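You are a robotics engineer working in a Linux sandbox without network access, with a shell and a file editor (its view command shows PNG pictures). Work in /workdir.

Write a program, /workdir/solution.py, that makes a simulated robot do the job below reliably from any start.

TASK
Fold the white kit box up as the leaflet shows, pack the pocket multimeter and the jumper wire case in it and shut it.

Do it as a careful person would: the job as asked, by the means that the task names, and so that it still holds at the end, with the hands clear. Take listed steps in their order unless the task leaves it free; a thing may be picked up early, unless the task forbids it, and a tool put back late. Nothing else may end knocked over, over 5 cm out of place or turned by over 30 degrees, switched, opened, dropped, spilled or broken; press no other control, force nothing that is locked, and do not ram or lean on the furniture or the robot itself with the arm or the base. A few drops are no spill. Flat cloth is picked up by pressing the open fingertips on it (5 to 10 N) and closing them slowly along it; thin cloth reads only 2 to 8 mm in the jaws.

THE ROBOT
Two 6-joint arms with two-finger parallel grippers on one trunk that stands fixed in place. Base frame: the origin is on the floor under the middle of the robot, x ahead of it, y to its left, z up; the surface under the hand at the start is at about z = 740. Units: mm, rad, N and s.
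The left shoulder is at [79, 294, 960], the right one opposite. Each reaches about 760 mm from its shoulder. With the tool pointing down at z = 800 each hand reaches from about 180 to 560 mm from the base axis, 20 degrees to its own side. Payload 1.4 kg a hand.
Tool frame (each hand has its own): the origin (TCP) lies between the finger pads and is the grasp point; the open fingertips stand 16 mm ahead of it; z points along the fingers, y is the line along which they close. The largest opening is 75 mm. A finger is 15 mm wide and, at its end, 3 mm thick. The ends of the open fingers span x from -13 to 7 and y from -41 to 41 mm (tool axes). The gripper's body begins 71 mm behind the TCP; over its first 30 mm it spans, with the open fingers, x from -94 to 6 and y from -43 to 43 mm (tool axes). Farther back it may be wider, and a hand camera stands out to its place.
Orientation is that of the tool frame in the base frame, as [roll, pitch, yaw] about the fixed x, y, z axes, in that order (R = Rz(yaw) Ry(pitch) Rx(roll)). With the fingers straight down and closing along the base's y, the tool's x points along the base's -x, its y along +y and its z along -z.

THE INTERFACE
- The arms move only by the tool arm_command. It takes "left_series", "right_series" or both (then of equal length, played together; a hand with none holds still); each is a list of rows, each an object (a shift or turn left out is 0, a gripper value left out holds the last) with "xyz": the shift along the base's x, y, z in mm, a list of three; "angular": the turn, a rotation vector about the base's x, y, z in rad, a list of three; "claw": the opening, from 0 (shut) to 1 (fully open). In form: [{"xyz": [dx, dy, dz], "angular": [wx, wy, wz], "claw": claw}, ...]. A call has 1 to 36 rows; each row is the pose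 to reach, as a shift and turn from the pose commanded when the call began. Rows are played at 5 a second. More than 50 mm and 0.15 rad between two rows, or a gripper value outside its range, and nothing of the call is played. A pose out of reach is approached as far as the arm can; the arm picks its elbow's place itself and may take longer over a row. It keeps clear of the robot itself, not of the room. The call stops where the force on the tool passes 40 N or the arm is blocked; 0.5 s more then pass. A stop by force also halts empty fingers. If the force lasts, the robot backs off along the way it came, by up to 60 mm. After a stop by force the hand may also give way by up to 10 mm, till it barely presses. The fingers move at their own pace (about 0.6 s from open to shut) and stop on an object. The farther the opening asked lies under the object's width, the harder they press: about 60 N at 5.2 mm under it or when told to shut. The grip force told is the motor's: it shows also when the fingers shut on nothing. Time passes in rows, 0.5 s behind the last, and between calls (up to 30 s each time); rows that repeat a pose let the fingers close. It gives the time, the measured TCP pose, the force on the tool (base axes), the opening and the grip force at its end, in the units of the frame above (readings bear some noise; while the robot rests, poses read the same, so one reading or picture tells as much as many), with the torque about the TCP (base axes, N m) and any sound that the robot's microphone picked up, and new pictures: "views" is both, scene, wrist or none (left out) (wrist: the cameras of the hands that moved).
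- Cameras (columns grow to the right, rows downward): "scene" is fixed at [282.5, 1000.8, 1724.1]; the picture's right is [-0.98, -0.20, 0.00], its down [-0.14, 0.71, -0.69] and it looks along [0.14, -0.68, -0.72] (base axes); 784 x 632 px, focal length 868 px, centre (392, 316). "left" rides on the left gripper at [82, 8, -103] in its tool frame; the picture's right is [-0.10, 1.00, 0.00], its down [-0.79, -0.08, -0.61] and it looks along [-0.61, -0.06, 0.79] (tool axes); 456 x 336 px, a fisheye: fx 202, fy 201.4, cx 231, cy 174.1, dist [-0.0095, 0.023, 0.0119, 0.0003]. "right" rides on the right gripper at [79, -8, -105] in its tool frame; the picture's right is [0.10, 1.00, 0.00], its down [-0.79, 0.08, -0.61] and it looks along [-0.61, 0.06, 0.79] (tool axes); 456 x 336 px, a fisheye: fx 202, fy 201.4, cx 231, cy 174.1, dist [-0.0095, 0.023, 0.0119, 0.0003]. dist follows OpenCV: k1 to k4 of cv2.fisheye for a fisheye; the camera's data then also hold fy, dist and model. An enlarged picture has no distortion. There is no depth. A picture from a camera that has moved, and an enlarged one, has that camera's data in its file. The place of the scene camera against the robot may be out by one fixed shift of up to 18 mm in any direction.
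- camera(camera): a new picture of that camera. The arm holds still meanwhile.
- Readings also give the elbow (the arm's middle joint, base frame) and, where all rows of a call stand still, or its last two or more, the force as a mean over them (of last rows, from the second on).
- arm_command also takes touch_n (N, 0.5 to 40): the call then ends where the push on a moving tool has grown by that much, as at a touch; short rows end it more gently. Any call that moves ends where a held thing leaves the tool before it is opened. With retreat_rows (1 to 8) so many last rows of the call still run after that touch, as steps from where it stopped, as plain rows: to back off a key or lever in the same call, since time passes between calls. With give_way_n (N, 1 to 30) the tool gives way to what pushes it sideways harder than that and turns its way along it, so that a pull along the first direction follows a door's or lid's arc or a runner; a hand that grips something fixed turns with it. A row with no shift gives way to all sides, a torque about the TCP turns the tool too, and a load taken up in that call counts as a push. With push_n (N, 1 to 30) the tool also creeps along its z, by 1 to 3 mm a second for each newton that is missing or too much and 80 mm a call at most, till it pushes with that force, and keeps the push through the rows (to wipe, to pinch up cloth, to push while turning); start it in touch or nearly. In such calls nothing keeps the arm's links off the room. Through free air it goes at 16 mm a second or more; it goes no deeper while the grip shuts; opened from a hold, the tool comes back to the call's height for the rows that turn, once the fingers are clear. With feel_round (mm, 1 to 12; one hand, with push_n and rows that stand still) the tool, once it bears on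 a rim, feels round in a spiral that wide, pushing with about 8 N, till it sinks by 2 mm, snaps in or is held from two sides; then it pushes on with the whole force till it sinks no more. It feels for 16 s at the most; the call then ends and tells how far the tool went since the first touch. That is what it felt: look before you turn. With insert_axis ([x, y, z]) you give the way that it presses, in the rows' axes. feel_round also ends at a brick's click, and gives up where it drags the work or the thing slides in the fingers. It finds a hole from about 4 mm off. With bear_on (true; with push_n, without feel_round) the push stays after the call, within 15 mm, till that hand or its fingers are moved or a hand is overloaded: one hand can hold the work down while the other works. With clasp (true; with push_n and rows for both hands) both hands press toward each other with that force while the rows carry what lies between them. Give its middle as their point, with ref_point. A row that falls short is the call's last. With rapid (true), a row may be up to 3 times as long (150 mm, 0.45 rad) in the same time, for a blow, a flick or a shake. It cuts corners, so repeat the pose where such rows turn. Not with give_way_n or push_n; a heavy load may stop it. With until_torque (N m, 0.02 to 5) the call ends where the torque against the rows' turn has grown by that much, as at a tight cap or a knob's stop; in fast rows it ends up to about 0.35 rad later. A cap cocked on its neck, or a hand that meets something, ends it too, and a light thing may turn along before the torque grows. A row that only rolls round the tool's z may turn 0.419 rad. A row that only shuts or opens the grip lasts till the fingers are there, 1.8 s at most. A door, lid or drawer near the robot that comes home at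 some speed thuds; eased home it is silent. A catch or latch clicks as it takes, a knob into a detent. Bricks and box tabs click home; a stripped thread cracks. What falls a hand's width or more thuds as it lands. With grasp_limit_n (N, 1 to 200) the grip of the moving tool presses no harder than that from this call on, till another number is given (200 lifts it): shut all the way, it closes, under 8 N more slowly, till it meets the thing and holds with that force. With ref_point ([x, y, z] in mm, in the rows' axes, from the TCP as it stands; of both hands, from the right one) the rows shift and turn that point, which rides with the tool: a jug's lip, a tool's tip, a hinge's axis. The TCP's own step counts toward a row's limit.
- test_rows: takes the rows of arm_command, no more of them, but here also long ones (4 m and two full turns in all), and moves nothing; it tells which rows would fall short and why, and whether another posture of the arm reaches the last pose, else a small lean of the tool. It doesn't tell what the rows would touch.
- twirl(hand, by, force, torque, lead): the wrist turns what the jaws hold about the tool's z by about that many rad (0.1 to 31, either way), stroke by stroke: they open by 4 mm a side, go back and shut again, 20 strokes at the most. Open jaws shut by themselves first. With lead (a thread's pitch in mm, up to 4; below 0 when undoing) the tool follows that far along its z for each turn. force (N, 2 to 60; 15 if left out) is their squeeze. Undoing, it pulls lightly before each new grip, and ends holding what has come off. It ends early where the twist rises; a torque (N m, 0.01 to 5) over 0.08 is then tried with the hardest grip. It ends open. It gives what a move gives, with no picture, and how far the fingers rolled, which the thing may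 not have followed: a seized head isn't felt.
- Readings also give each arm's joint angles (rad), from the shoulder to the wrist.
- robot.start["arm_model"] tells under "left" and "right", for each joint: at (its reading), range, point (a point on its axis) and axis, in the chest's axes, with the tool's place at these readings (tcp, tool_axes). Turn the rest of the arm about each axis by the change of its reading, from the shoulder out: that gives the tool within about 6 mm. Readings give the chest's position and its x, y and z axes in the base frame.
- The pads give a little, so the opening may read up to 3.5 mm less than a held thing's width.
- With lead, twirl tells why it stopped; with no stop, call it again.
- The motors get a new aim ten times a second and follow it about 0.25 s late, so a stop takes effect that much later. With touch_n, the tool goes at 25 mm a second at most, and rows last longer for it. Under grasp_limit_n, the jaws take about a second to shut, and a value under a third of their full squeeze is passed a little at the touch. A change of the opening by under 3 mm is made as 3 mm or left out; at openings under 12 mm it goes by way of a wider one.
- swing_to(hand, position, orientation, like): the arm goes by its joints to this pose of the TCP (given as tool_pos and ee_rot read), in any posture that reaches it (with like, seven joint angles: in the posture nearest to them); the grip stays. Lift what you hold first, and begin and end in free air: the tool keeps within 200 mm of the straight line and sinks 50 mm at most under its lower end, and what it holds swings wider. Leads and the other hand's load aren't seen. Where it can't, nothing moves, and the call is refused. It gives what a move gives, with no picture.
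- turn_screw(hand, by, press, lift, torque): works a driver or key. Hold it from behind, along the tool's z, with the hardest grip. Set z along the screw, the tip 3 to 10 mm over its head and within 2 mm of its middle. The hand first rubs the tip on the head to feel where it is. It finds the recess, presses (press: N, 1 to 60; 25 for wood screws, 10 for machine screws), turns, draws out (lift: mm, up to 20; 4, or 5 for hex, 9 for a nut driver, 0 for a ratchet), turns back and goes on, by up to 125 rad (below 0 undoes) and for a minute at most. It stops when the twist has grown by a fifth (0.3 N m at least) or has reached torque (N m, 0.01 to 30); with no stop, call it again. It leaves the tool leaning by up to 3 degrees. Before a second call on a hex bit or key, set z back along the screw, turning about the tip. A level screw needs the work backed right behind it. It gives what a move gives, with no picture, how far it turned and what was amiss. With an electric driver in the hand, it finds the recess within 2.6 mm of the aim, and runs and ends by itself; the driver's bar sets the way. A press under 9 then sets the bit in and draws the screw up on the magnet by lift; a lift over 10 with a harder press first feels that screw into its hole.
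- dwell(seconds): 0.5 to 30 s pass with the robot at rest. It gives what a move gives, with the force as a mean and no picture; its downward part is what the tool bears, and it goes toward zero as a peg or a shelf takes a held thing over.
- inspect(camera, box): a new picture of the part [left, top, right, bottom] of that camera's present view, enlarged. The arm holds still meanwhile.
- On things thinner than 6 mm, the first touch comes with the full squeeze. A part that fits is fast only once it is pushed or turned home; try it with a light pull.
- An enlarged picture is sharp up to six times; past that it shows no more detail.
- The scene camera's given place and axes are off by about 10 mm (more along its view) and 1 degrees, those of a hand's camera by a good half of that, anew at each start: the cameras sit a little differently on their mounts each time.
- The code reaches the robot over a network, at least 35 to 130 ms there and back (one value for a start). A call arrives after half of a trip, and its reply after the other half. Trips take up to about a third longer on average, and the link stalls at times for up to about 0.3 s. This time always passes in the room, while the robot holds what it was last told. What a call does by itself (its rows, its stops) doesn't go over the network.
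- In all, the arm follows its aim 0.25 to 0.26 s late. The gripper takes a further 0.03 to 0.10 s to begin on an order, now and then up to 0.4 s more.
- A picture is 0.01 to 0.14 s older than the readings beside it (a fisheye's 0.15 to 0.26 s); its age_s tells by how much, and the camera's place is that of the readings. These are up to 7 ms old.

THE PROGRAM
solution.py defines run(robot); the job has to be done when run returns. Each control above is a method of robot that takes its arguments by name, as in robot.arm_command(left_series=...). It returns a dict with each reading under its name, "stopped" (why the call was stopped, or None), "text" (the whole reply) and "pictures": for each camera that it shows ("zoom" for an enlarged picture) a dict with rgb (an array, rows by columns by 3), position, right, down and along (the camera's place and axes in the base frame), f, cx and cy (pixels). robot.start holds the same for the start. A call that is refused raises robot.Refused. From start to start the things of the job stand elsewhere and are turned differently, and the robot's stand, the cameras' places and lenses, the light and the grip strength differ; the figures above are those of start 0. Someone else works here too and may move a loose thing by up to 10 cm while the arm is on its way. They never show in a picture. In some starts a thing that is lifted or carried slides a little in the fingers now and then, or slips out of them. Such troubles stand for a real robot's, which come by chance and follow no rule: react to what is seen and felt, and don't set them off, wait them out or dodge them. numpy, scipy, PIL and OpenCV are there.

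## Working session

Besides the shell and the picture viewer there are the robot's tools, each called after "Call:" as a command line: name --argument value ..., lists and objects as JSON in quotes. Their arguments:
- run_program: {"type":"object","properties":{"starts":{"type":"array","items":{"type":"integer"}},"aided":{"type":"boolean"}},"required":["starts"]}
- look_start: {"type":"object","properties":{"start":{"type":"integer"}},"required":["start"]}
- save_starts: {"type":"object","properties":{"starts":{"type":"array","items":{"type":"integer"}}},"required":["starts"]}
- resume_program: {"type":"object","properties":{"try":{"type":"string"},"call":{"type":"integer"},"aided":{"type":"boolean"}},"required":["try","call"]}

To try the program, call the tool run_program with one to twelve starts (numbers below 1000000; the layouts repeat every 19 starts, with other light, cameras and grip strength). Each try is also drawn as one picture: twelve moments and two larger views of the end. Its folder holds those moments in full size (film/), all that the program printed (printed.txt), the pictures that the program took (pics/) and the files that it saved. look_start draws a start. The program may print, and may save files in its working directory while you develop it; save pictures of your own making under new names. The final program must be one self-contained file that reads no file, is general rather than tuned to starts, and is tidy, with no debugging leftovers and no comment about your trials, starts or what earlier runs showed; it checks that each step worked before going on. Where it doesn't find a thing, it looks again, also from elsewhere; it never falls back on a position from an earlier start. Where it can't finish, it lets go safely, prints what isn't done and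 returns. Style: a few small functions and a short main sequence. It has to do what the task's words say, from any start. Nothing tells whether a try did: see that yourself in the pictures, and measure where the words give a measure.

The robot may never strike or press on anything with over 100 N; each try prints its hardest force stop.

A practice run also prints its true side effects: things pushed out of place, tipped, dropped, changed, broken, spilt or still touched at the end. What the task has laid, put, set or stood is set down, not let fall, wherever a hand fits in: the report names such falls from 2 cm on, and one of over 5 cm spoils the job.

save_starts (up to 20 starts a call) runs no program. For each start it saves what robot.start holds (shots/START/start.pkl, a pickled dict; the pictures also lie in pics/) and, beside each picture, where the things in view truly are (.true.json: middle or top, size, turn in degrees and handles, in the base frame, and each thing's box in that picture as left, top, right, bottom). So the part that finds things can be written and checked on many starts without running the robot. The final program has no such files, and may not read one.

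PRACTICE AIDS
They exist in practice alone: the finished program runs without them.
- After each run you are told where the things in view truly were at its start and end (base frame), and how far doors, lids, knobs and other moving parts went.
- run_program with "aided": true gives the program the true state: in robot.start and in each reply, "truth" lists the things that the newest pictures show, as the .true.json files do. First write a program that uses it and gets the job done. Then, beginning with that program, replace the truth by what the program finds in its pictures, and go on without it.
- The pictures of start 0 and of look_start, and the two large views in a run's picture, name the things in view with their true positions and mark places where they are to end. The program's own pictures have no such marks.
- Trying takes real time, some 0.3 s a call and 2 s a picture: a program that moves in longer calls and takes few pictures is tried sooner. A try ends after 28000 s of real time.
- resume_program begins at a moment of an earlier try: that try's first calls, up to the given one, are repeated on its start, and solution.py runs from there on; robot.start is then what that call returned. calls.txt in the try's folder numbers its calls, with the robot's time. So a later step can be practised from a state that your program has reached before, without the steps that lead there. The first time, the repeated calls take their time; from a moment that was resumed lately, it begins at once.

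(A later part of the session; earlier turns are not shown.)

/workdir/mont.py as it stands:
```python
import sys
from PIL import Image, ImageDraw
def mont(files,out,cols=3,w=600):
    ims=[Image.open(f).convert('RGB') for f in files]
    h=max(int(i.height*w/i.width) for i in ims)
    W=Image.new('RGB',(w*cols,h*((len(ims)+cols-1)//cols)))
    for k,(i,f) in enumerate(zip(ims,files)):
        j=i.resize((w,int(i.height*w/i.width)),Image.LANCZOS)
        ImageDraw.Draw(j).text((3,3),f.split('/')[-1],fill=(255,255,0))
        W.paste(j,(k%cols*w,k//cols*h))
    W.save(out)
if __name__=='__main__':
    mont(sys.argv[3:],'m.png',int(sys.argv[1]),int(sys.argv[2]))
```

View /workdir/m.png

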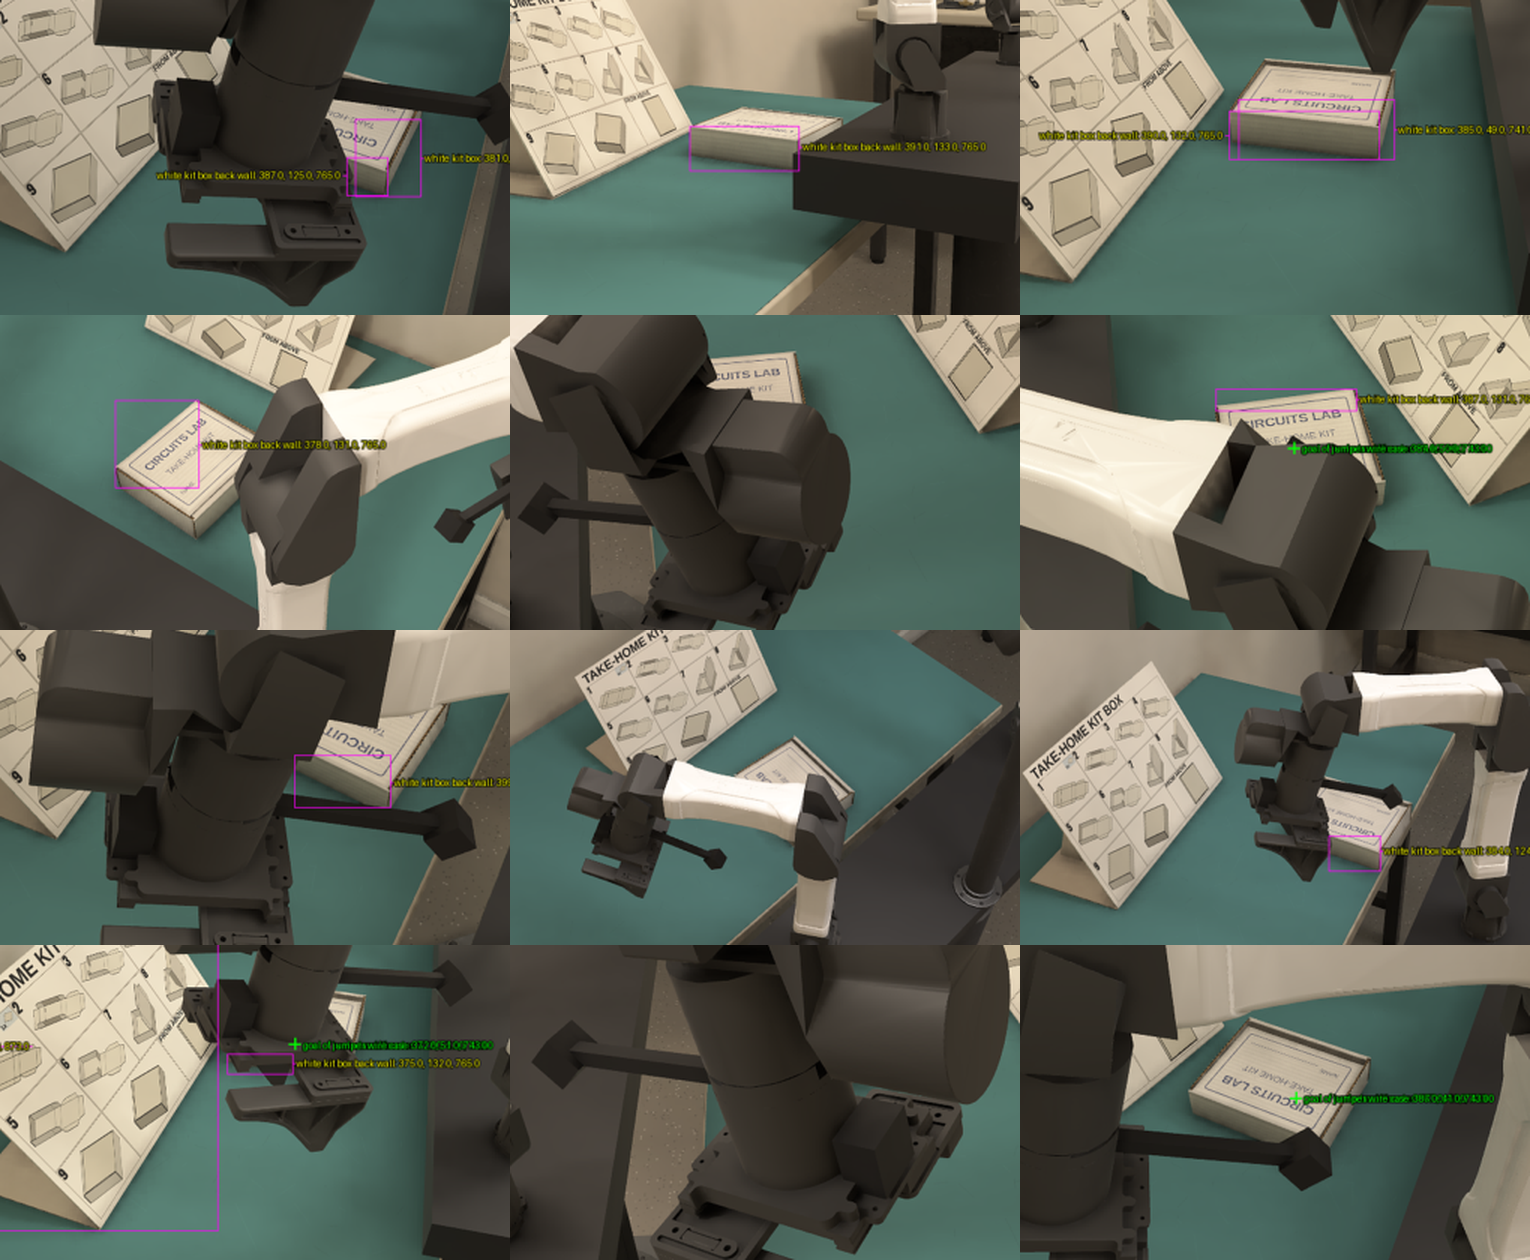

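```bash
cd /workdir && f=""; for s in 100 101 102 103 104 105 106 107 108 109 110 111; do f="$f $(ls runs/101_start$s/pics/*.png | tail -1)"; done; python mont.py 4 400 $f
```

```text
(no output)
```

View /workdir/m.png

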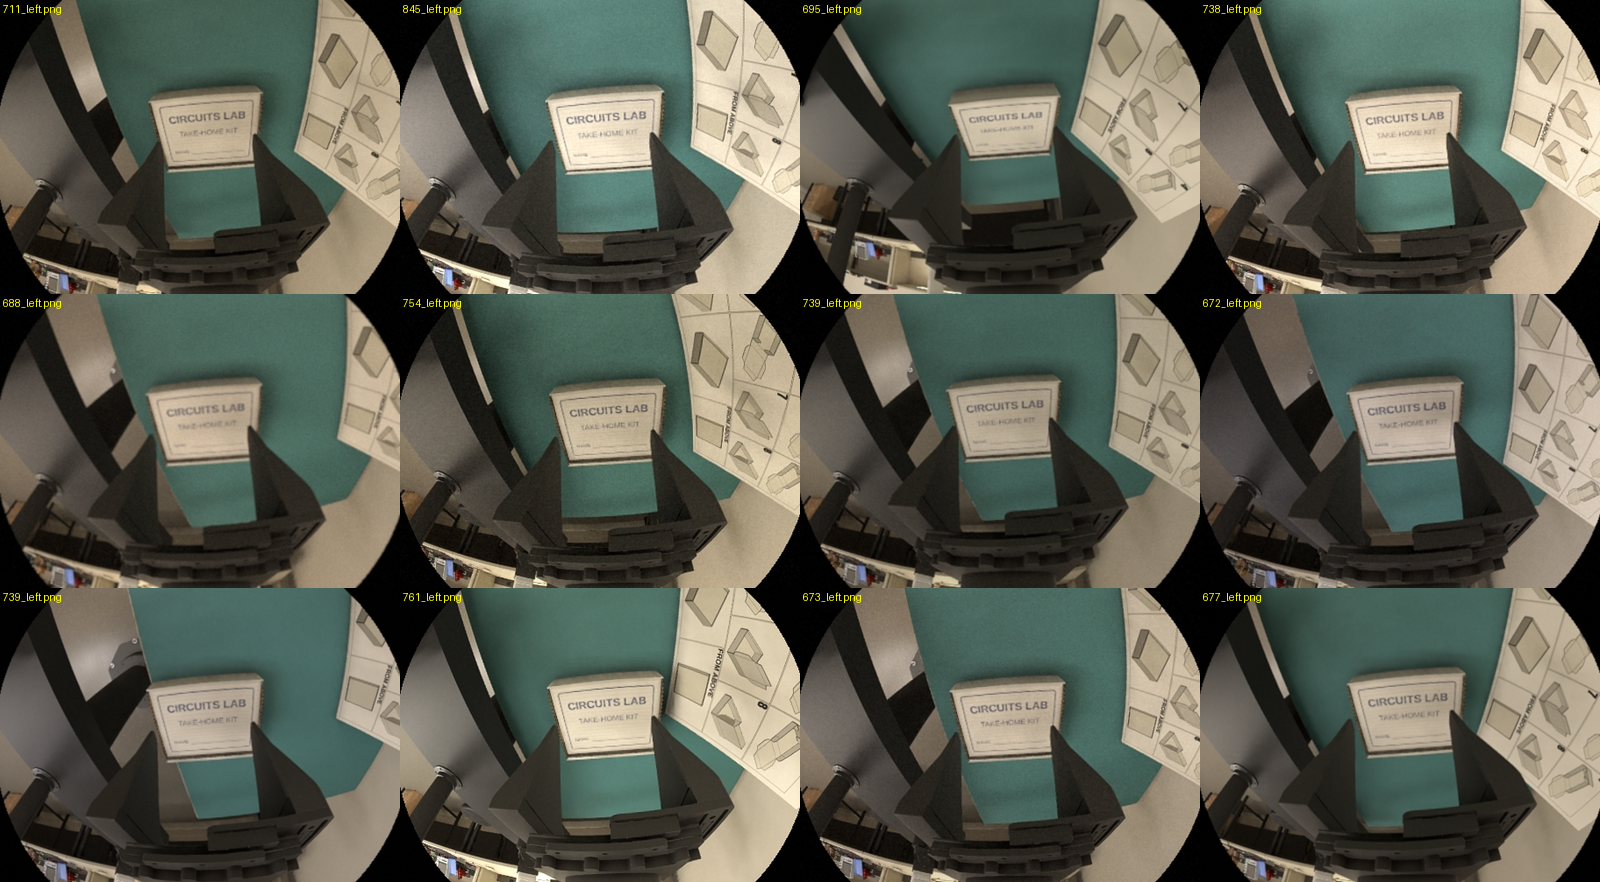

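```bash
cd /workdir && cp solution.py dev/solution_101_12of12.py && cat src/d_folding.py
```

```text
# ---------------------------------------------------------------- folding

class Grasp(NamedTuple):
    """A way to come at a panel: with which hand, where along its crease, slanted how far and which way round."""
    hand: str
    along: float
    skew: float
    flip: int

    def step(self, crease, point, lean, width, finger=0, force=np.zeros(3)):
        """The fingers parallel to a panel folded by lean, with a fingertip (1 inner, -1 outer, 0 both) at the point."""
        out, slant = ray(lean), ray(self.skew)
        z = -out * slant[0] + Z * slant[1]
        x = self.flip * (out * slant[1] + Z * slant[0])
        axes = np.array([x, cross(z, x), z]).T
        corner = np.interp(x @ out, (-0.1, 0.1), (5, -8)) if abs(self.skew) < 45 else TIP[0]
        tip = np.array([corner, finger * width / 2 * (axes[:, 1] @ ray(lean + 90)), TIP[2]])
        return Step(crease @ pose(axes, point + self.along * Z - axes @ tip), width, force, tip)

    def astride(self, crease, angle, radius, width, force=np.zeros(3)):
        return self.step(crease, radius * ray(angle), angle, width, force=force)


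def grasps(hands, alongs, skews, cheap_skew=8):
    middle = np.mean(alongs)
    return [(skew / cheap_skew + abs(along - middle) / 30, Grasp(hand, along, sign * skew, -sign))
            for hand in hands for along in alongs for skew in skews for sign in (1, -1)]


def approach(rig, hand, steps, choice):
    """Go to the first of the steps for a choice, look at the box from there, and work the steps out anew."""
    rig.worker = hand
    rig.travel(hand, steps(rig, choice)[0][0])
    look(rig, hand)
    return steps(rig, choice)


def sampled(stages):
    """Every second step of a move's stages, which is enough to check its room."""
    return sum(stages, [])[::2]


def touching(axes, point, toward, width=0, force=0):
    """The step in which the shut fingertips, coming along `toward`, touch a face at the point and push on it."""
    corners = np.array([(x, y, 16) for x in (-8, 5) for y in (-3, 3)])
    reach = corners @ axes.T @ toward
    tip = corners[reach > reach.max() - 1].mean(0)
    return Step(pose(axes, point - axes @ tip), width, force * toward, tip)


HOLDING_PLACES = {'left': [('base', 50), ('back wall', 108), ('lid', 165)],
                  'right': [*(('base', y) for y in (50, 25, 0, -25, -60)), ('front wall', -108), ('inner wall', -158)]}


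def holds(rig, hand, force=18):
    """Ways for a hand to press the box down where it lies flat, leaning out of the other hand's way."""
    away = heading(rig.box.frame) + 90 * SIDE[hand]
    places = [(abs(x) / 30 + abs(y - 50) / 30, apply(rig.box.frames[panel], (x, y, CARD)))
              for panel, y in HOLDING_PLACES[hand] for x in (0, -45, 45)]
    return [(cost + (45 - tilt) / 5 + abs(swing) / 15 + abs(abs(roll) - 90) / 15,
             touching(pointing(away + swing, tilt, roll), place, -Z, force=force))
            for cost, place in places if place[2] < TABLE + CARD + 1.5 and on_top(rig.table, place) > 10
            for swing in (0, -30, 30) for tilt in (45, 35, 25) for roll in (90, -90, 55, -55, 125, -125)]


def room_while_held(rig, hands, moving, sweep):
    """A function that tells the room that a hand has for its steps, with the other one holding the box."""
    stands = {other(hand): [rig.arms[hand].bulk([step]) for _, step in holds(rig, hand)
                            if rig.alone(hand, [step], also=sweep) > 6] for hand in map(other, hands)}

    def room(hand, steps):
        own, bulk, between = rig.alone(hand, steps, moving=[moving]), rig.arms[hand].bulk(steps), -9
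        for stand in stands[hand] if own > -2 else ():
            between = max(between, apart(bulk, stand))
            if between > min(own, 20):
                break
        return own if own < -2 else min(own, between)

    return room


def hold(rig, hand, work, sweep=()):
    """A hand presses the box down where it leaves room for the other hand's steps and for what they sweep along."""
    arm, mate = rig.arms[hand], rig.arms[other(hand)].bulk(work)
    if not rig.idle(hand) and rig.clearance(hand, [arm.step], mate=mate, also=sweep) > 4:
        return
    step = best_of('hold the box', holds(rig, hand), lambda s: min(
        rig.clearance(hand, [s], mate=mate, also=sweep), rig.alone(hand, [s, s.lifted(60)])))
    rig.give_way(other(hand), [step.lifted(30), step])
    rig.travel(hand, step.lifted(60))
    rig.move(hand, [step.lifted(10)], pace=20, squeeze=FIRM)
    rig.move(hand, [step.lifted(-4)], pace=4)
    rig.move(hand, [step], pace=16)


class Edge(NamedTuple):
    """A panel's free edge: how far it lies from the crease, where along it and by which hands it may be taken."""
    depth: float
    alongs: tuple
    hands: tuple
    moment: float = 130  # what it takes to fold the crease, in N mm
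    rock: float = 26  # by how many degrees the hand rocks to lift the edge
    press: tuple = ()  # the way on which a finger presses the panel over


# Each stage of a press: the panel's angle, the fingertip's distance from the crease, the fingers' lean and opening,
# and the force inward and downward, beyond what folds the crease.
SIDE_PRESS = ((125, 35, 123, 15, 0, 0), (141, 35, 112, 15, 0.4, 4.2), (147, 35, 101, 22, 0.9, 10.2), (153, 35, 92, 22, 1.5, 17))
WING_PRESS = ((125, 26, 123, 15, 0, 0), (141, 23, 121, 15, 1.8, 2.4), (153, 20, 106, 22, 0.7, 9), (165, 18, 92, 22, 1.2, 11))
EDGES = {'right side': Edge(47, (-40, 0, 40), HANDS, press=SIDE_PRESS),
         'left side': Edge(47, (-40, 0, 40), HANDS, press=SIDE_PRESS),
         'right lid wing': Edge(38.2, (50, 65, 80), ('left',), 85, press=WING_PRESS),
         'left lid wing': Edge(38.2, (-50, -65, -80), ('left',), 85, press=WING_PRESS),
         'wall top': Edge(50.5, (-15, 0, 15), ('right',), rock=34),
         'lid flap': Edge(38.3, (-30, 0, 30), ('left',))}
SET = 0.59  # the share of its farthest angle that a crease keeps
LOW_EDGE = 15  # an edge that lies lower over the table is nipped up before it is taken


def free_edge(box, name):
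    """How far from a panel's crease its free edge lies, and at what angle. The wall's top ends with the inner wall."""
    if name != 'wall top':
        return EDGES[name].depth, box.angles[name]
    x, y, _ = apply(inverse(box.crease(name)) @ box.frames['inner wall'], (0, -179, CARD / 2))
    return np.hypot(x, y), np.degrees(np.arctan2(y, x))


def edge_height(box, name):
    depth, angle = free_edge(box, name)
    return apply(box.crease(name), depth * ray(angle))[2] - TABLE


class Nip(NamedTuple):
    """A way to raise a flat panel's edge off the table: one finger pins the card inside the crease, the other lifts."""
    name: str
    grasp: Grasp
    force: float = 24
    gap: float = 6  # how far beyond the edge the lifting finger comes down

    @property
    def width(self):
        return min(EDGES[self.name].depth + self.gap + 20, WIDEST - 2)

    def pressing(self, box, lean, opening, inward=0):
        """The step in which the hand is rocked by lean. While it is level, the outer finger bears some of the force."""
        crease, level = box.crease(self.name), 90 - np.degrees(CARD / self.width)
        pin = np.array([EDGES[self.name].depth + self.gap - self.width, CARD / 2, 0])
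        step = self.grasp.step(crease, pin, level + lean, opening, 1, -self.force * Z - inward * crease[:3, 0])
        return step._replace(at=step.at * (1, 1 if lean > 0 else 0.4, 1))

    def shutting(self, box, arm, leans):
        """The jaws shut, and the hand pushes the edge inward as hard as the arm's softness that way allows."""
        best = [min((self.pressing(box, lean, self.width - self.gap, inward) for inward in (7, 5, 3, 1.5, 0)),
                    key=arm.softness) for lean in leans]
        return [step._replace(width=0, force=step.force / arm.softness(step)) for step in best]


def nipping(rig, way):
    edge, down = EDGES[way.name], way.pressing(rig.box, -1, way.width)
    return [down.lifted(50), down.lifted(8), down], [way.pressing(rig.box, edge.rock - 3, edge.depth + 5)]


def lift_edge(rig, way, lean):
    """Close the jaws on the edge and rock the hand. Returns whether they kept hold, and whether the arm was stopped."""
    hand, arm, depth = way.grasp.hand, rig.arms[way.grasp.hand], EDGES[way.name].depth
    (_, near, down), _ = nipping(rig, way)
    rig.move(hand, [near], pace=20, rest=1, squeeze=FIRM)
    rig.settle(hand)
    rig.move(hand, [down.lifted(-5)], pace=4)
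    stopped = rig.play(hand, [down], pace=14)
    for _ in range(3):
        before = arm.width
        stopped = stopped or rig.play(hand, way.shutting(rig.box, arm, [-1]), pace=14, rest=2, squeeze=16)
        if before - 1.5 < arm.width or arm.width < way.width - way.gap - 3:
            break
    peek(rig, ' closed', hand)
    for leans, rest in (([2, 8], 0), ([14], 0), ([lean], 8)):
        held = arm.width > depth - 12 and not stopped
        if held:
            stopped = rig.play(hand, way.shutting(rig.box, arm, leans), pace=4, rest=rest)
    held = held and bool(stopped or arm.width > depth - 12)
    peek(rig, 'rocked', hand)
    opened = arm.step._replace(width=min(max(arm.width, depth) + 12, WIDEST))
    rig.play(hand, [opened, opened.lifted(0)], pace=20)
    rig.move(hand, [arm.step.lifted(4)], pace=20)
    arm.trim *= 0
    return held, bool(stopped)


def nip(rig, name):
    """Raise an edge in three lifts. The first is short, as only the very fingertip has hold; each next one gets lower."""
    def room(way):
        outer_finger = apply(rig.box.crease(name), (edge.depth + way.gap, 0, way.grasp.along))
        return min(rig.alone(way.grasp.hand, sum(nipping(rig, way), [])), 3 * on_top(rig.table, outer_finger) - 12)

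    edge, lifts = EDGES[name], 0
    options = [(cost, Nip(name, grasp)) for cost, grasp in grasps(edge.hands, edge.alongs, (0, 12, 24), 2)]
    way = best_of('raise the ' + name, options, room)
    hand = way.grasp.hand
    if len(edge.hands) == 1:
        hold(rig, other(hand), sum(nipping(rig, way), []))
    else:
        rig.park(other(hand))
    approach(rig, hand, nipping, way)
    for _ in range(5):
        if lifts < 3:
            held, stopped = lift_edge(rig, way, edge.rock * (1 if lifts else 0.73))
            lifts, way = lifts + held, way._replace(force=way.force * (0.88 if stopped else 1))
    rig.move(hand, [rig.arms[hand].step.lifted(45)], pace=20)
    angle = 24 if lifts > 1 else 10
    rig.belief.expect({name: angle / 4, 'inner wall': angle * 0.75} if name == 'wall top' else {name: angle})


def pinching(grasp, box, name, lean=84):
    """Steps that take a raised edge between the jaws: the outer pad carries it up while they close."""
    crease, (depth, now) = box.crease(name), free_edge(box, name)
    bite = min(depth * ray(now)[1] - 2, 15)
    ready = grasp.step(crease, depth * ray(now) - bite * ray(lean) + 9 * X, lean, 56, -1)
    closing, inward = [], -crease[:3, 0]
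    for width in (32, 20, 11, 3):
        angle = max(now, lean - np.degrees(np.arctan2(width - 3, bite)))
        step = grasp.step(crease, depth * ray(angle) - bite * ray(lean) - ray(lean + 90), lean, width, -1)
        closing.append(step._replace(width=0, force=2 * inward - 2 * Z if width > 11 else 2.5 * inward))
    return [ready.back(55), ready.back(8), ready, ready.moved(11 * inward)._replace(force=2 * inward)], closing, depth - bite


def grip_card(rig, hand, most=9):
    if not 1 < rig.grip(hand, 0) < most:
        raise Failed('the card does not lie flat in the jaws')


def release(rig, hand, leaving):
    rig.move(hand, leaving[:1], rest=2)
    rig.move(hand, leaving[1:], pace=20)


def pinch(rig, hand, name, opened, closing):
    if edge_height(rig.box, name) < 11:
        raise Failed(f'the {name} lies too low to be taken')
    rig.belief.expect(rolled(5, 40) if name == 'wall top' else {name: 40}, 12)
    rig.move(hand, opened[:2], pace=20)
    rig.move(hand, opened[2:3], pace=4)
    rig.settle(hand, 1.5)
    rig.move(hand, opened[3:], pace=6)
    rig.move(hand, closing[:1], pace=50, rest=7, squeeze=14)
    rig.move(hand, closing[1:], pace=4)
    rig.arms[hand].trim *= 0
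    grip_card(rig, hand, 6.5)
    peek(rig, ' pinched', hand)


def swinging(grasp, crease, start, end, radius, moment=0):
    return [grasp.astride(crease, angle, radius, 0, moment / radius * crease[:3, :3] @ ray(angle + 90))
            for angle in np.linspace(start, end, 2 + int(abs(end - start) / 10))]


def bending(rig, choice):
    """Steps that take a raised panel, swing it over, press it down with one finger and let it come back."""
    name, grasp = choice
    edge, crease = EDGES[name], rig.box.crease(name)

    def pressing(angle, radius, lean, width, inward=0, down=0):
        force = edge.moment / edge.press[0][1] * ray(angle + 90) * (angle > 120)
        force -= (inward + rig.leads[name] * (down > 0), down, 0)
        return grasp.step(crease, radius * ray(angle) + CARD / 2 * ray(angle - 90), lean, width, -1, crease[:3, :3] @ force)

    opened, closing, bitten = pinching(grasp, rig.box, name)
    down = [pressing(*stage) for stage in edge.press]
    if edge.press is SIDE_PRESS:
        back = [pressing(angle, edge.depth - 12, 92, width) for angle, width in ((140, 26), (115, 30), (0.53 * 153, 34))]
    else:
        back = [down[-1].lifted(height) for height in (0, 15, 30)]
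    return opened, closing, swinging(grasp, crease, 85, 124, bitten, edge.moment), down, back + [back[-1].back(50)]


def bend(rig, name):
    """Crease a panel far enough over that it springs back to about upright.

    The pressing finger may slide to the crease or off the edge. Its lead, a force inward, is set against that."""
    if edge_height(rig.box, name) < LOW_EDGE:
        nip(rig, name)
    edge, sweep = EDGES[name], rig.box.sweep(name, (60, 90, 120, 150))
    room = room_while_held(rig, edge.hands, name, sweep)
    grasp = best_of('bend the ' + name, grasps(edge.hands, edge.alongs, (0, 15, 25, 35)),
                    lambda g: room(g.hand, sampled(bending(rig, (name, g)))))
    hand, arm = grasp.hand, rig.arms[grasp.hand]
    hold(rig, other(hand), sampled(bending(rig, (name, grasp))), sweep)
    opened, closing, over, down, back = approach(rig, hand, bending, (name, grasp))
    pinch(rig, hand, name, opened, closing)
    rig.move(hand, over, pace=20)
    rig.move(hand, down[:1], pace=50, rest=1)
    peek(rig, 'in', hand)
    rig.move(hand, down[1:], pace=10)
    at_crease = apply(inverse(rig.box.crease(name)) @ arm.pose, down[-1].at)[0] > -13
    rig.leads[name] += 0.8 if at_crease else -0.6 * (edge.press is WING_PRESS)
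    debug(' lead', apply(inverse(rig.box.crease(name)) @ arm.pose, down[-1].at), rig.leads[name])
    rig.wait(7)
    peek(rig, 'peak', hand)
    arm.trim *= 0
    rig.move(hand, back, pace=14)
    rig.belief.expect({name: SET * (124 if at_crease else edge.press[-1][0]),
                       **{ear: -15 for ear, panel in PANELS.items() if panel.parent == name}})


FLAP_PEAK = 129


def flap_bending(rig, grasp):
    crease = rig.box.crease('lid flap')
    opened, closing, radius = pinching(grasp, rig.box, 'lid flap')
    back = swinging(grasp, crease, FLAP_PEAK, 0.62 * FLAP_PEAK, radius)
    loose = back[-1]._replace(width=30)
    return opened, closing, swinging(grasp, crease, 85, FLAP_PEAK, radius), back, [loose, loose.back(50)]


def bend_flap(rig, name):
    """Crease the flap so that it rests short of square, to spring against the front wall and hold the lid shut."""
    if edge_height(rig.box, name) < LOW_EDGE:
        nip(rig, name)
    grasp = best_of('bend the flap', grasps(['left'], EDGES[name].alongs, (0, 15, 25)),
                    lambda g: rig.alone('left', sampled(flap_bending(rig, g)), moving=[name]))
    hold(rig, 'right', sum(flap_bending(rig, grasp)[:3], []), rig.box.sweep(name, (90, FLAP_PEAK)))
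    opened, closing, over, back, leaving = approach(rig, 'left', flap_bending, grasp)
    pinch(rig, 'left', name, opened, closing)
    rig.move('left', over, pace=20)
    rig.settle('left', 3)
    rig.wait(7)
    peek(rig, 'peak', 'left')
    rig.arms['left'].trim *= 0
    rig.move('left', back, pace=20)
    release(rig, 'left', leaving)
    rig.belief.expect({name: SET * FLAP_PEAK})


def ear_folding(rig, choice, radius=39):
    """Steps that roll an ear round its upright crease, lifted a little so that its tip passes over the slot in the base."""
    name, grasp, ahead, peak = choice
    crease, now = rig.box.crease(name), rig.box.angles[name]
    opened = grasp.step(crease, radius * ray(now), now + ahead, 44)
    lean = ray(max(rig.box.angles[PANELS[name].parent] - 82, 0))[1]
    over, back = ([step.moved(lean * max((step.pose[:3, 3] - crease[:3, 3]) @ crease[:3, 1], 0) * Z)
                   for step in swinging(grasp, crease, *ends, radius)] for ends in ((now + ahead, peak), (peak, 0.58 * peak)))
    loose = back[-1]._replace(width=24)
    return [opened.back(35), opened], over, back, [loose, loose.back(35)]


def fold_ear(rig, name):
    """Take an ear between the jaws from above and fold it in."""
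    hand = 'right' if 'front' in name else 'left'
    up, sweep = np.sign(rig.box.crease(name)[2, 2]), rig.box.sweep(name, (90, 120, 150))
    room = room_while_held(rig, [hand], PANELS[name].parent, sweep)
    options = [(abs(slant) / 5 + ahead / 4 + (peak < 150) * 20 + (150 - peak) / 4,
                (name, Grasp(hand, 27 * up, -up * (90 + slant), flip), ahead, peak))
               for slant in (0, -8, 8, -15, 15, -22) for flip in (1, -1) for ahead in (0, 20, 40, 55)
               for peak in (150, 135, 120, 90) if peak > min(1.7 * rig.box.angles[name] + 10, 149)]
    choice = best_of('fold the ' + name, options, lambda c: room(hand, sampled(ear_folding(rig, c))))
    hold(rig, other(hand), sampled(ear_folding(rig, choice)), sweep)
    coming, over, back, leaving = approach(rig, hand, ear_folding, choice)
    rig.move(hand, coming, pace=15)
    rig.move(hand, over[:1], pace=5, squeeze=FIRM)
    grip_card(rig, hand)
    rig.move(hand, over[1:], pace=25)
    rig.wait(6)
    peek(rig, 'peak', hand)
    jammed = rig.arms[hand].width > 7
    rig.move(hand, back, pace=25)
    release(rig, hand, leaving)
    rig.belief.expect({name: SET * (94 if jammed else choice[-1])}, 3)


def rolled(wall, top):
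    """The front wall at one angle, and another shared by the two creases at that wall's top."""
    return {'front wall': wall, 'wall top': top / 2, 'inner wall': top / 2}


def front_raising(rig, grasp):
    box = rig.box
    opened, closing, radius = pinching(grasp, box, 'wall top')

    def at(wall, top, force=0 * Z):
        return grasp.astride(box.folded(rolled(wall, top)).crease('inner wall'), top / 2, radius - 3, 0, force)

    up = [at(wall, 82 - wall * 0.8, wall / 25 * box.frame[:3, :3] @ (0, ray(wall)[1], ray(wall)[0]))
          for wall in np.linspace(0, 88, 8)]
    loose = at(54, 14)._replace(width=30)
    return opened, closing, up, [at(70, 14), at(54, 14)], [loose, loose.back(50)]


def raise_front(rig, name):
    """Take the inner wall by its edge and draw the front wall up against the ears."""
    if edge_height(rig.box, 'wall top') < LOW_EDGE:
        nip(rig, 'wall top')
    grasp = best_of('raise the ' + name, grasps(['right'], (-15, 0, 15), (0, 15, 25)),
                    lambda g: rig.alone('right', sampled(front_raising(rig, g)), moving=[name]))
    hold(rig, 'left', sampled(front_raising(rig, grasp)))
    opened, closing, up, back, leaving = approach(rig, 'right', front_raising, grasp)
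    pinch(rig, 'right', 'wall top', opened, closing)
    rig.move('right', up, pace=12)
    rig.wait(6)
    peek(rig, 'peak', 'right')
    rig.move('right', back, pace=12)
    release(rig, 'right', leaving)
    rig.belief.expect({name: 44, 'wall top': 0, 'inner wall': 24}, 5)


def rolling(rig, grasp):
    """Steps in which one finger rolls the inner wall over the ears and the other backs the front wall."""
    box, crease, now = rig.box, rig.box.crease('front wall'), rig.box.angles['front wall']

    def at(inward, height, width, lean=90, push=(0, 0), finger=1):
        return grasp.step(crease, np.array([-inward, height, 0]), lean, width, finger, -crease[:3, :3] @ (*push, 0))

    def behind(wall, off, lean):
        inner = inverse(crease) @ box.folded({'front wall': wall}).frames['inner wall']
        outward, height, _ = apply(inner, (0, -163.3, CARD / 2 - off))
        return at(-outward, height, 56, lean)

    def under(wall, off, lean, width, push=(0, 0)):
        outward, height, _ = 30 * ray(wall) + (CARD / 2 + off) * ray(wall - 90)
        return at(-outward, height, width, lean, push, -1)

    if box.angles['wall top'] + box.angles['inner wall'] < 70:
        near = behind(now, 24, 75)
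        over = [behind(now, 10, 75), behind(70, 9, 85), behind(90, 6, 90),
                at(28, 63, 56, push=(1, 4)), at(30, 48, 56, push=(1, 6)), at(29, 36, 48, push=(0, 7))]
    else:  # a wall that is curled already has to be raised by the outer finger
        near = under(min(now, 55), 12, 55, 74)
        over = [under(min(now, 55), 0, 55, 74), under(70, 0, 55, 74, (3, -1)), under(90, 0, 55, 74, (4, 0)),
                under(90, 0, 55, 44, (4, 0)), under(90, 0, 73, 38, (3, 4)), under(90, 0, 90, 34, (2, 7))]
    down = [at(24, 26, 28, push=(0, 7)), at(16, 12, 19, push=(0, 5)), at(8, 8, 11, push=(0, 2))]
    down = [step._replace(width=0) for step in down]
    return [near.back(60), near], over, down, [down[-1]._replace(force=-15 * Z)]


def roll_over(rig):
    """Roll the inner wall down, and squeeze it and the front wall together."""
    def room(grasp):
        way, shut = sum(rolling(rig, grasp), []), rig.box.folded(rolled(90, 180))
        mate = rig.arms['right'].bulk(way[-1:])
        return min(rig.alone('right', way[:-2], moving=['front wall']),
                   max(rig.clearance('left', sampled(propping(rig, step)), shut, mate=mate) for _, step in props(rig)[::5]))

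    grasp = best_of('roll the wall over', grasps(['right'], (-45, 0, 45), (0, 12, 24), 3), room)
    hold(rig, 'left', sum(rolling(rig, grasp), []))
    coming, over, squeezing, holding = approach(rig, 'right', rolling, grasp)
    rig.belief.expect(rolled(55, 100), 15)
    rig.move('right', coming, pace=20)
    rig.move('right', over, pace=10)
    peek(rig, 'over', 'right')
    rig.move('right', squeezing[:1], pace=10, rest=3, squeeze=10)
    rig.move('right', squeezing[1:], pace=6, rest=6, squeeze=FIRM)
    rig.move('right', holding, pace=14)
    peek(rig, 'squeezed', 'right')
    if not 6 < rig.arms['right'].width < 16:
        raise Failed('the inner wall did not come down')
    rig.belief.expect({'front wall': 90, 'wall top': 60, 'inner wall': 120}, 4)


def props(rig, opening=14):
    """Ways for the left hand to stand one fingertip on the base, with the other against the inner wall."""
    options = []
    for swing, tilt, roll, x in itertools.product((0, -20, 20), (45, 55, 35), (90, -90), (0, -45, 45)):
        axes = pointing(heading(rig.box.frame) + 90 + swing, tilt, roll)
        corners = np.array([(a, b * (opening / 2 + 3), 16) for a in (-8, 5) for b in (-1, 1)])
        local = corners @ axes.T @ rig.box.frame[:3, :3]
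        lowest = corners[np.argsort(local[:, 2])[:2]].mean(0)
        place = apply(rig.box.frame, (x, -73.3 - local[:, 1].min(), CARD - local[:, 2].min()))
        options.append((abs(swing) / 5 + abs(tilt - 45) / 3, Step(pose(axes, place), opening, -20 * Z, lowest)))
    return options


def propping(rig, step):
    inward = rig.box.frame[:3, 1]
    return ([step.lifted(25).moved(50 * inward), step.lifted(6).moved(12 * inward)],
            [step.lifted(4)._replace(force=-3 * inward), step._replace(force=-3 * inward - 3 * Z)],
            [step._replace(force=-3 * inward + step.force)])


def prop(rig):
    """The left hand takes the inner wall over from the right one, and holds the base down beside it."""
    def steps(number):
        return propping(rig, props(rig)[number][1])

    number = best_of('prop the inner wall', [(cost, k) for k, (cost, _) in enumerate(props(rig))],
                     lambda k: rig.clearance('left', sampled(steps(k))) + 3)
    rig.travel('left', steps(number)[0][0])
    with contextlib.suppress(Failed):  # little of the box shows from here, but the right hand has hold of it
        look(rig, 'left')
    coming, against, pressing = steps(number)
    rig.move('left', coming, pace=15)
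    rig.move('left', against, pace=4)
    rig.move('left', pressing, pace=16)
    peek(rig, 'propped', 'left')


def top_pressing(rig, choice):
    x, azimuth, tilt, roll = choice
    axes = pointing(heading(rig.box.frame) + azimuth, tilt, roll - azimuth)
    step = Step(pose(axes, apply(rig.box.frame, (x, -72.5, 53)) - axes @ TIP), 0, -28 * Z)
    return [step.lifted(30), step.lifted(8)], [step]


def work_tabs_in(rig, propped, top):
    """Press on the front wall's top, and spread the left fingers against the inner wall, till its tabs click."""
    def spread(*widths):
        for width in widths:
            if not rig.clicks:
                rig.move('left', [propped._replace(width=width)], rest=2)
                peek(rig, 'push', 'left')

    def close_up():
        """Each push drives the left fingertip back a little. Slide it up to the inner wall again."""
        if not rig.clicks:
            rig.move('left', [propped.lifted(2)._replace(force=-6 * rig.box.frame[:3, 1])], pace=16, rest=2)
            rig.move('left', [propped], pace=16)
            peek(rig, 'seated', 'left')

    def press(force):
        if not rig.clicks:
            rig.move('right', [top._replace(force=-force * Z)], pace=12)
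            peek(rig, 'press', 'right')

    press(24)
    spread(18, 22, 16, 26, 14)
    for width in (21, 23, 25, 25):  # the tabs slide best under a light press, and go in under a firm one
        close_up()
        spread(21, 16)
        press(9)
        spread(width)
        press(26)
        spread(width + 3, 14)


def press_home(rig):
    """The right hand lets go of the walls and presses on their top. It stays there till the left one has come free."""
    propped, eased = rig.arms['left'].step, rig.arms['right'].step.lifted(0)
    rig.move('right', [eased], pace=16, rest=1)
    rig.grip('right', 40)
    rig.move('right', [eased._replace(width=40).lifted(75)], pace=20)
    options = [(tilt / 3 + abs(x) / 30 + abs(abs(roll) - 90) / 10, (x, azimuth, tilt, roll))
               for tilt, azimuth in ((0, 0), (15, -45), (15, -135), (25, 180), (25, 0))
               for roll in (90, -90, 55, -55, 125, -125) for x in (0, -45, 45)]
    choice = best_of('press the wall home', options, lambda c: rig.clearance('right', sampled(top_pressing(rig, c))))
    coming, (top,) = approach(rig, 'right', top_pressing, choice)
    rig.move('right', coming, pace=10, rest=1)
    rig.settle('right', 1.5)
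    rig.move('right', [top._replace(force=-3 * Z)], pace=4)
    work_tabs_in(rig, propped, top)
    rig.move('right', [top._replace(force=-12 * Z)], pace=12)
    rig.move('left', [propped], rest=2)
    rig.move('left', [propped.lifted(0), propped.back(60)], pace=20)
    rig.move('right', [top.lifted(0), top.lifted(60)], pace=20)


LOCKED = {'front wall': 89, 'wall top': 80, 'inner wall': 99}


def lock_front(rig, name):
    rig.clicks = 0
    roll_over(rig)
    try:
        prop(rig)
        press_home(rig)
    finally:
        rig.belief.expect(LOCKED if rig.clicks else rolled(50, 104), 5 if rig.clicks else 10)


def lid_raising(rig, choice):
    box, (wing, grasp) = rig.box, choice

    def at(wall, lid, force=0):
        raised = box.folded({'back wall': wall, 'lid': lid})
        return grasp.astride(raised.crease(wing), box.angles[wing], 25, 0, force * raised.frames['lid'][:3, 2])

    up = [at(wall, wall / 12, wall / 90) for wall in np.linspace(box.angles['back wall'], 64, 9)]
    opened, loose = up[0]._replace(width=40), at(38, 0)._replace(width=30)
    return [opened.back(50), opened], up, [at(50, 0), at(38, 0)], [loose, loose.back(45)]


def raise_lid(rig, name):
    """Take the lid by a wing and draw the back wall up against the ears."""
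    options = [(abs(skew - 35) / 8, (wing, Grasp('left', side * along, side * skew, flip)))
               for wing, side in (('right lid wing', 1), ('left lid wing', -1))
               for along in (40, 60) for skew in (30, 38, 46) for flip in (1, -1)]
    choice = best_of('raise the lid', options, lambda c: rig.alone('left', sampled(lid_raising(rig, c)), moving=[name]))
    hold(rig, 'right', lid_raising(rig, choice)[1], rig.box.sweep(name, (45, 75)))
    coming, up, back, leaving = approach(rig, 'left', lid_raising, choice)
    rig.move('left', coming, pace=12)
    grip_card(rig, 'left')
    rig.move('left', up, pace=20)
    rig.wait(6)
    peek(rig, 'peak', 'left')
    rig.move('left', back, pace=20)
    release(rig, 'left', leaving)
    rig.belief.expect({name: 24, 'lid': 0}, 5)
```

```bash
cd /workdir && f=""; for s in 100 101 102 103 104 105 106 107 108 109 110 111; do f="$f $(ls runs/101_start$s/pics/*.png | tail -8 | head -1)"; done; python mont.py 4 400 $f
```

```text
(no output)
```

View /workdir/m.png

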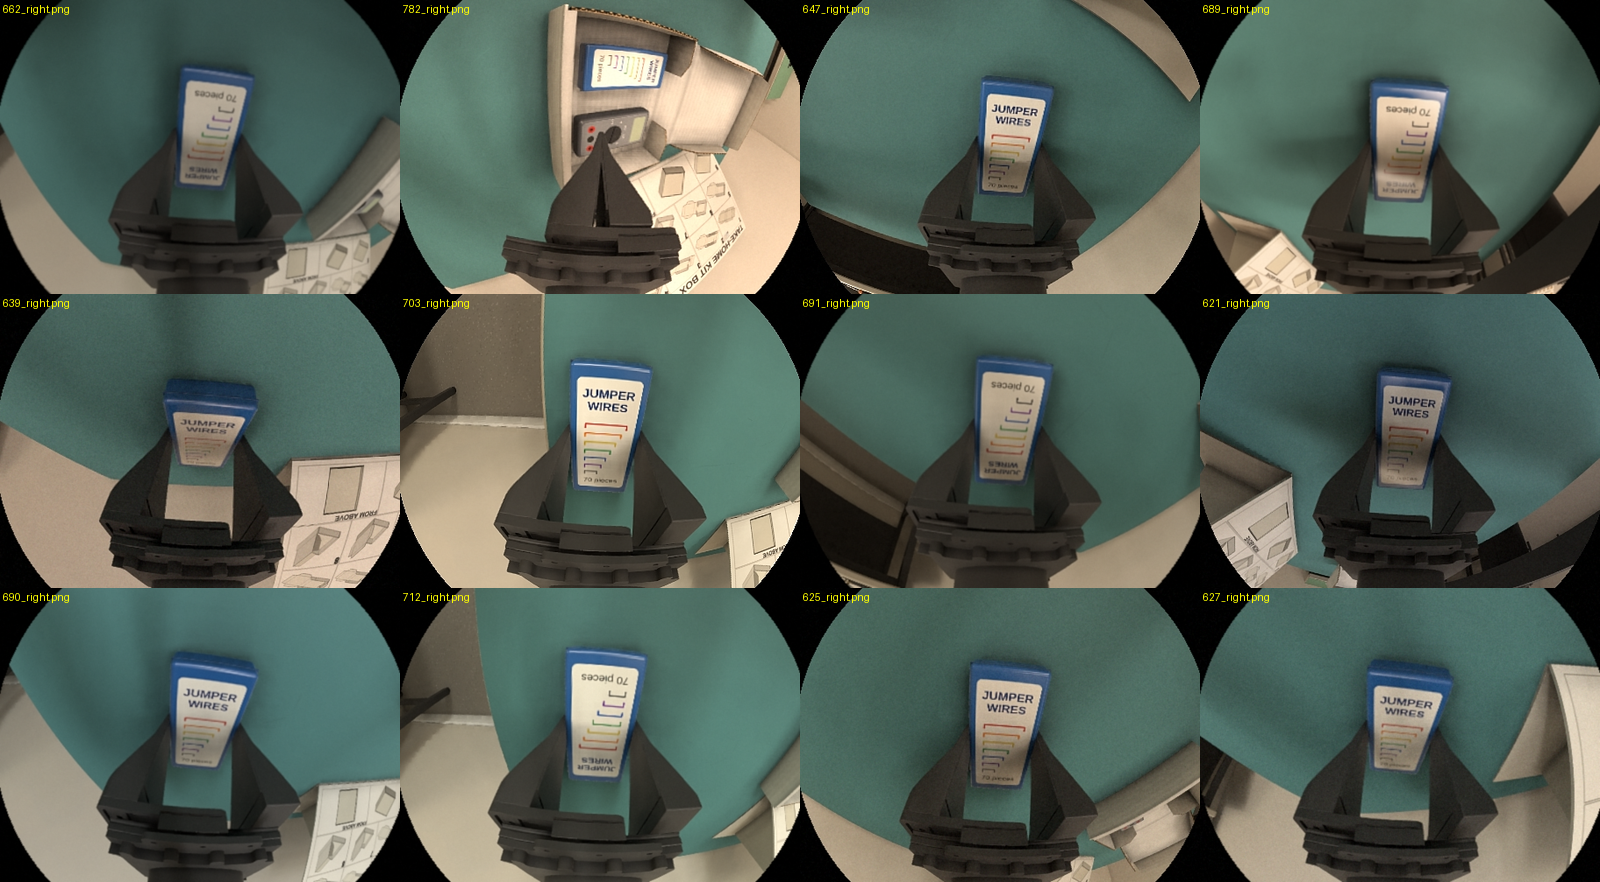

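```bash
cd /workdir && f=""; for s in 100 101 102 103 104 105 106 107 108 109 110 111; do f="$f $(ls runs/101_start$s/pics/*.png | tail -5 | head -1)"; done; python mont.py 4 400 $f; ls runs/101_start101/pics/*.png | tail -22 | xargs -n1 basename | tr '\n' ' '; ls *.png start0/pics | head -40
```

```text
713_right.png 718_right.png 721_right.png 732_right.png 735_right.png 738_right.png 744_right.png 753_right.png 756_right.png 759_right.png 765_right.png 768_right.png 776_right.png 779_right.png 782_right.png 790_left.png 809_left.png 812_left.png 816_right.png 824_left.png 842_left.png 845_left.png all_scene.png
m.png
m2.png
rect.png

start0/pics:
000_left.json
000_left.png
000_right.json
000_right.png
000_scene.json
000_scene.png
```

View /workdir/m.png

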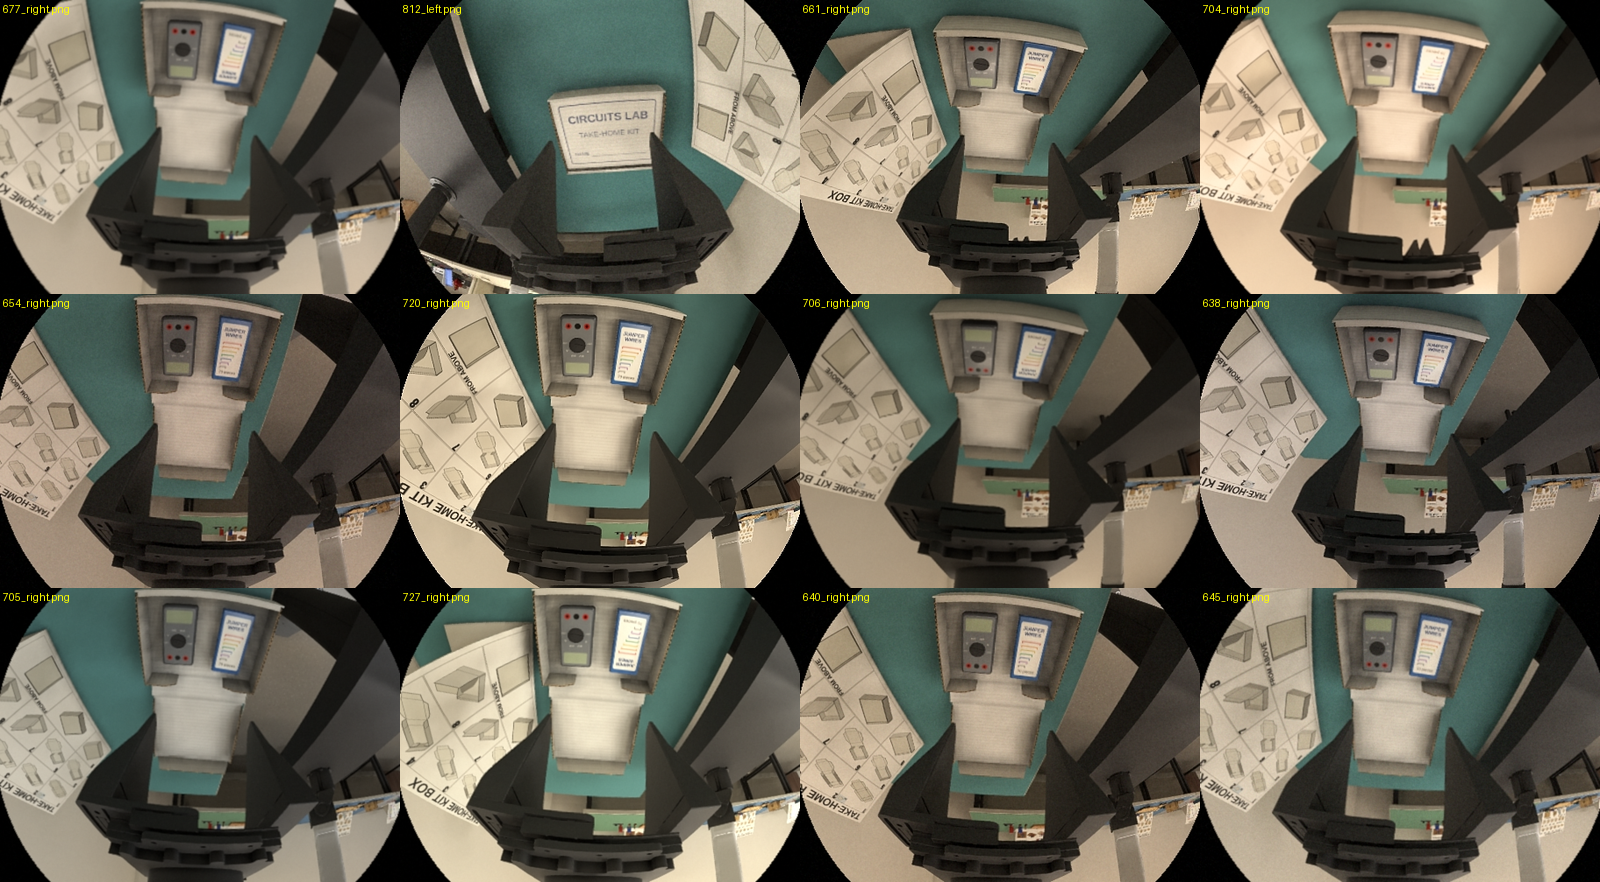

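```bash
cd /workdir && ls dev | head -80; find . -maxdepth 2 -iname "*leaf*" | head; ls runs | head -20; for d in runs/00*; do ls $d/pics 2>/dev/null | grep zoom | head -3 | sed "s|^|$d/pics/|"; done | head -20
```

```text
__pycache__
aid.py
armmodel.py
body.py
build.py
cal.py
ck_carried.pkl
ck_ears.pkl
ck_flaps.pkl
ck_front.pkl
ck_held.pkl
ck_latched.pkl
ck_lid.pkl
ck_nipped.pkl
ck_parked.pkl
ck_propped.pkl
ck_rolled.pkl
ck_sides.pkl
ck_squeezed.pkl
ck_upright.pkl
collfit.py
collfit2.py
d5.pkl
dry.py
dry2.py
ed.py
fake.py
fingers.py
fit0.py
handeye.py
kin.py
lib.py
map.py
model.py
mounts.pkl
nipsum.py
old_clamp.py
old_lever.py
old_lever2.py
old_nip.py
old_nip2.py
refine.py
regress.py
replay.py
s_back.py
s_flaps.py
s_shoehorn.py
scan.py
shot.py
solution_101_12of12.py
spheres.pkl
src_076
src_084
src_089
src_093
src_094
src_095
src_096
src_100
src_101
states
steps.py
stiff.py
t.py
t2.py
views.pkl
views.py
wfit.py
wingsum.py
wopt.py
wpost.npy
wsim.py
x15.py
x_nip.py
x_nip2.py
002_start0
003_start15
004_start14
005_start15
006_start15
007_start15
008_start15
009_start15
010_start15
011_start15
012_start15
013_start15
014_start15
015_start15
016_start15
017_start15
018_start15
019_start15
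020_start15
021_start15
runs/002_start0/pics/001_zoom.json
runs/002_start0/pics/001_zoom.png
runs/002_start0/pics/002_zoom.json
runs/003_start15/pics/001_zoom.json
runs/003_start15/pics/001_zoom.png
runs/003_start15/pics/002_zoom.json
runs/004_start14/pics/002_zoom.json
runs/004_start14/pics/002_zoom.png
runs/004_start14/pics/005_zoom.json
runs/005_start15/pics/003_zoom.json
runs/005_start15/pics/003_zoom.png
runs/005_start15/pics/006_zoom.json
runs/006_start15/pics/018_zoom.json
runs/006_start15/pics/018_zoom.png
runs/006_start15/pics/021_zoom.json
runs/007_start15/pics/007_zoom.json
runs/007_start15/pics/007_zoom.png
runs/007_start15/pics/009_zoom.json
runs/008_start15/pics/006_zoom.json
runs/008_start15/pics/006_zoom.png
```

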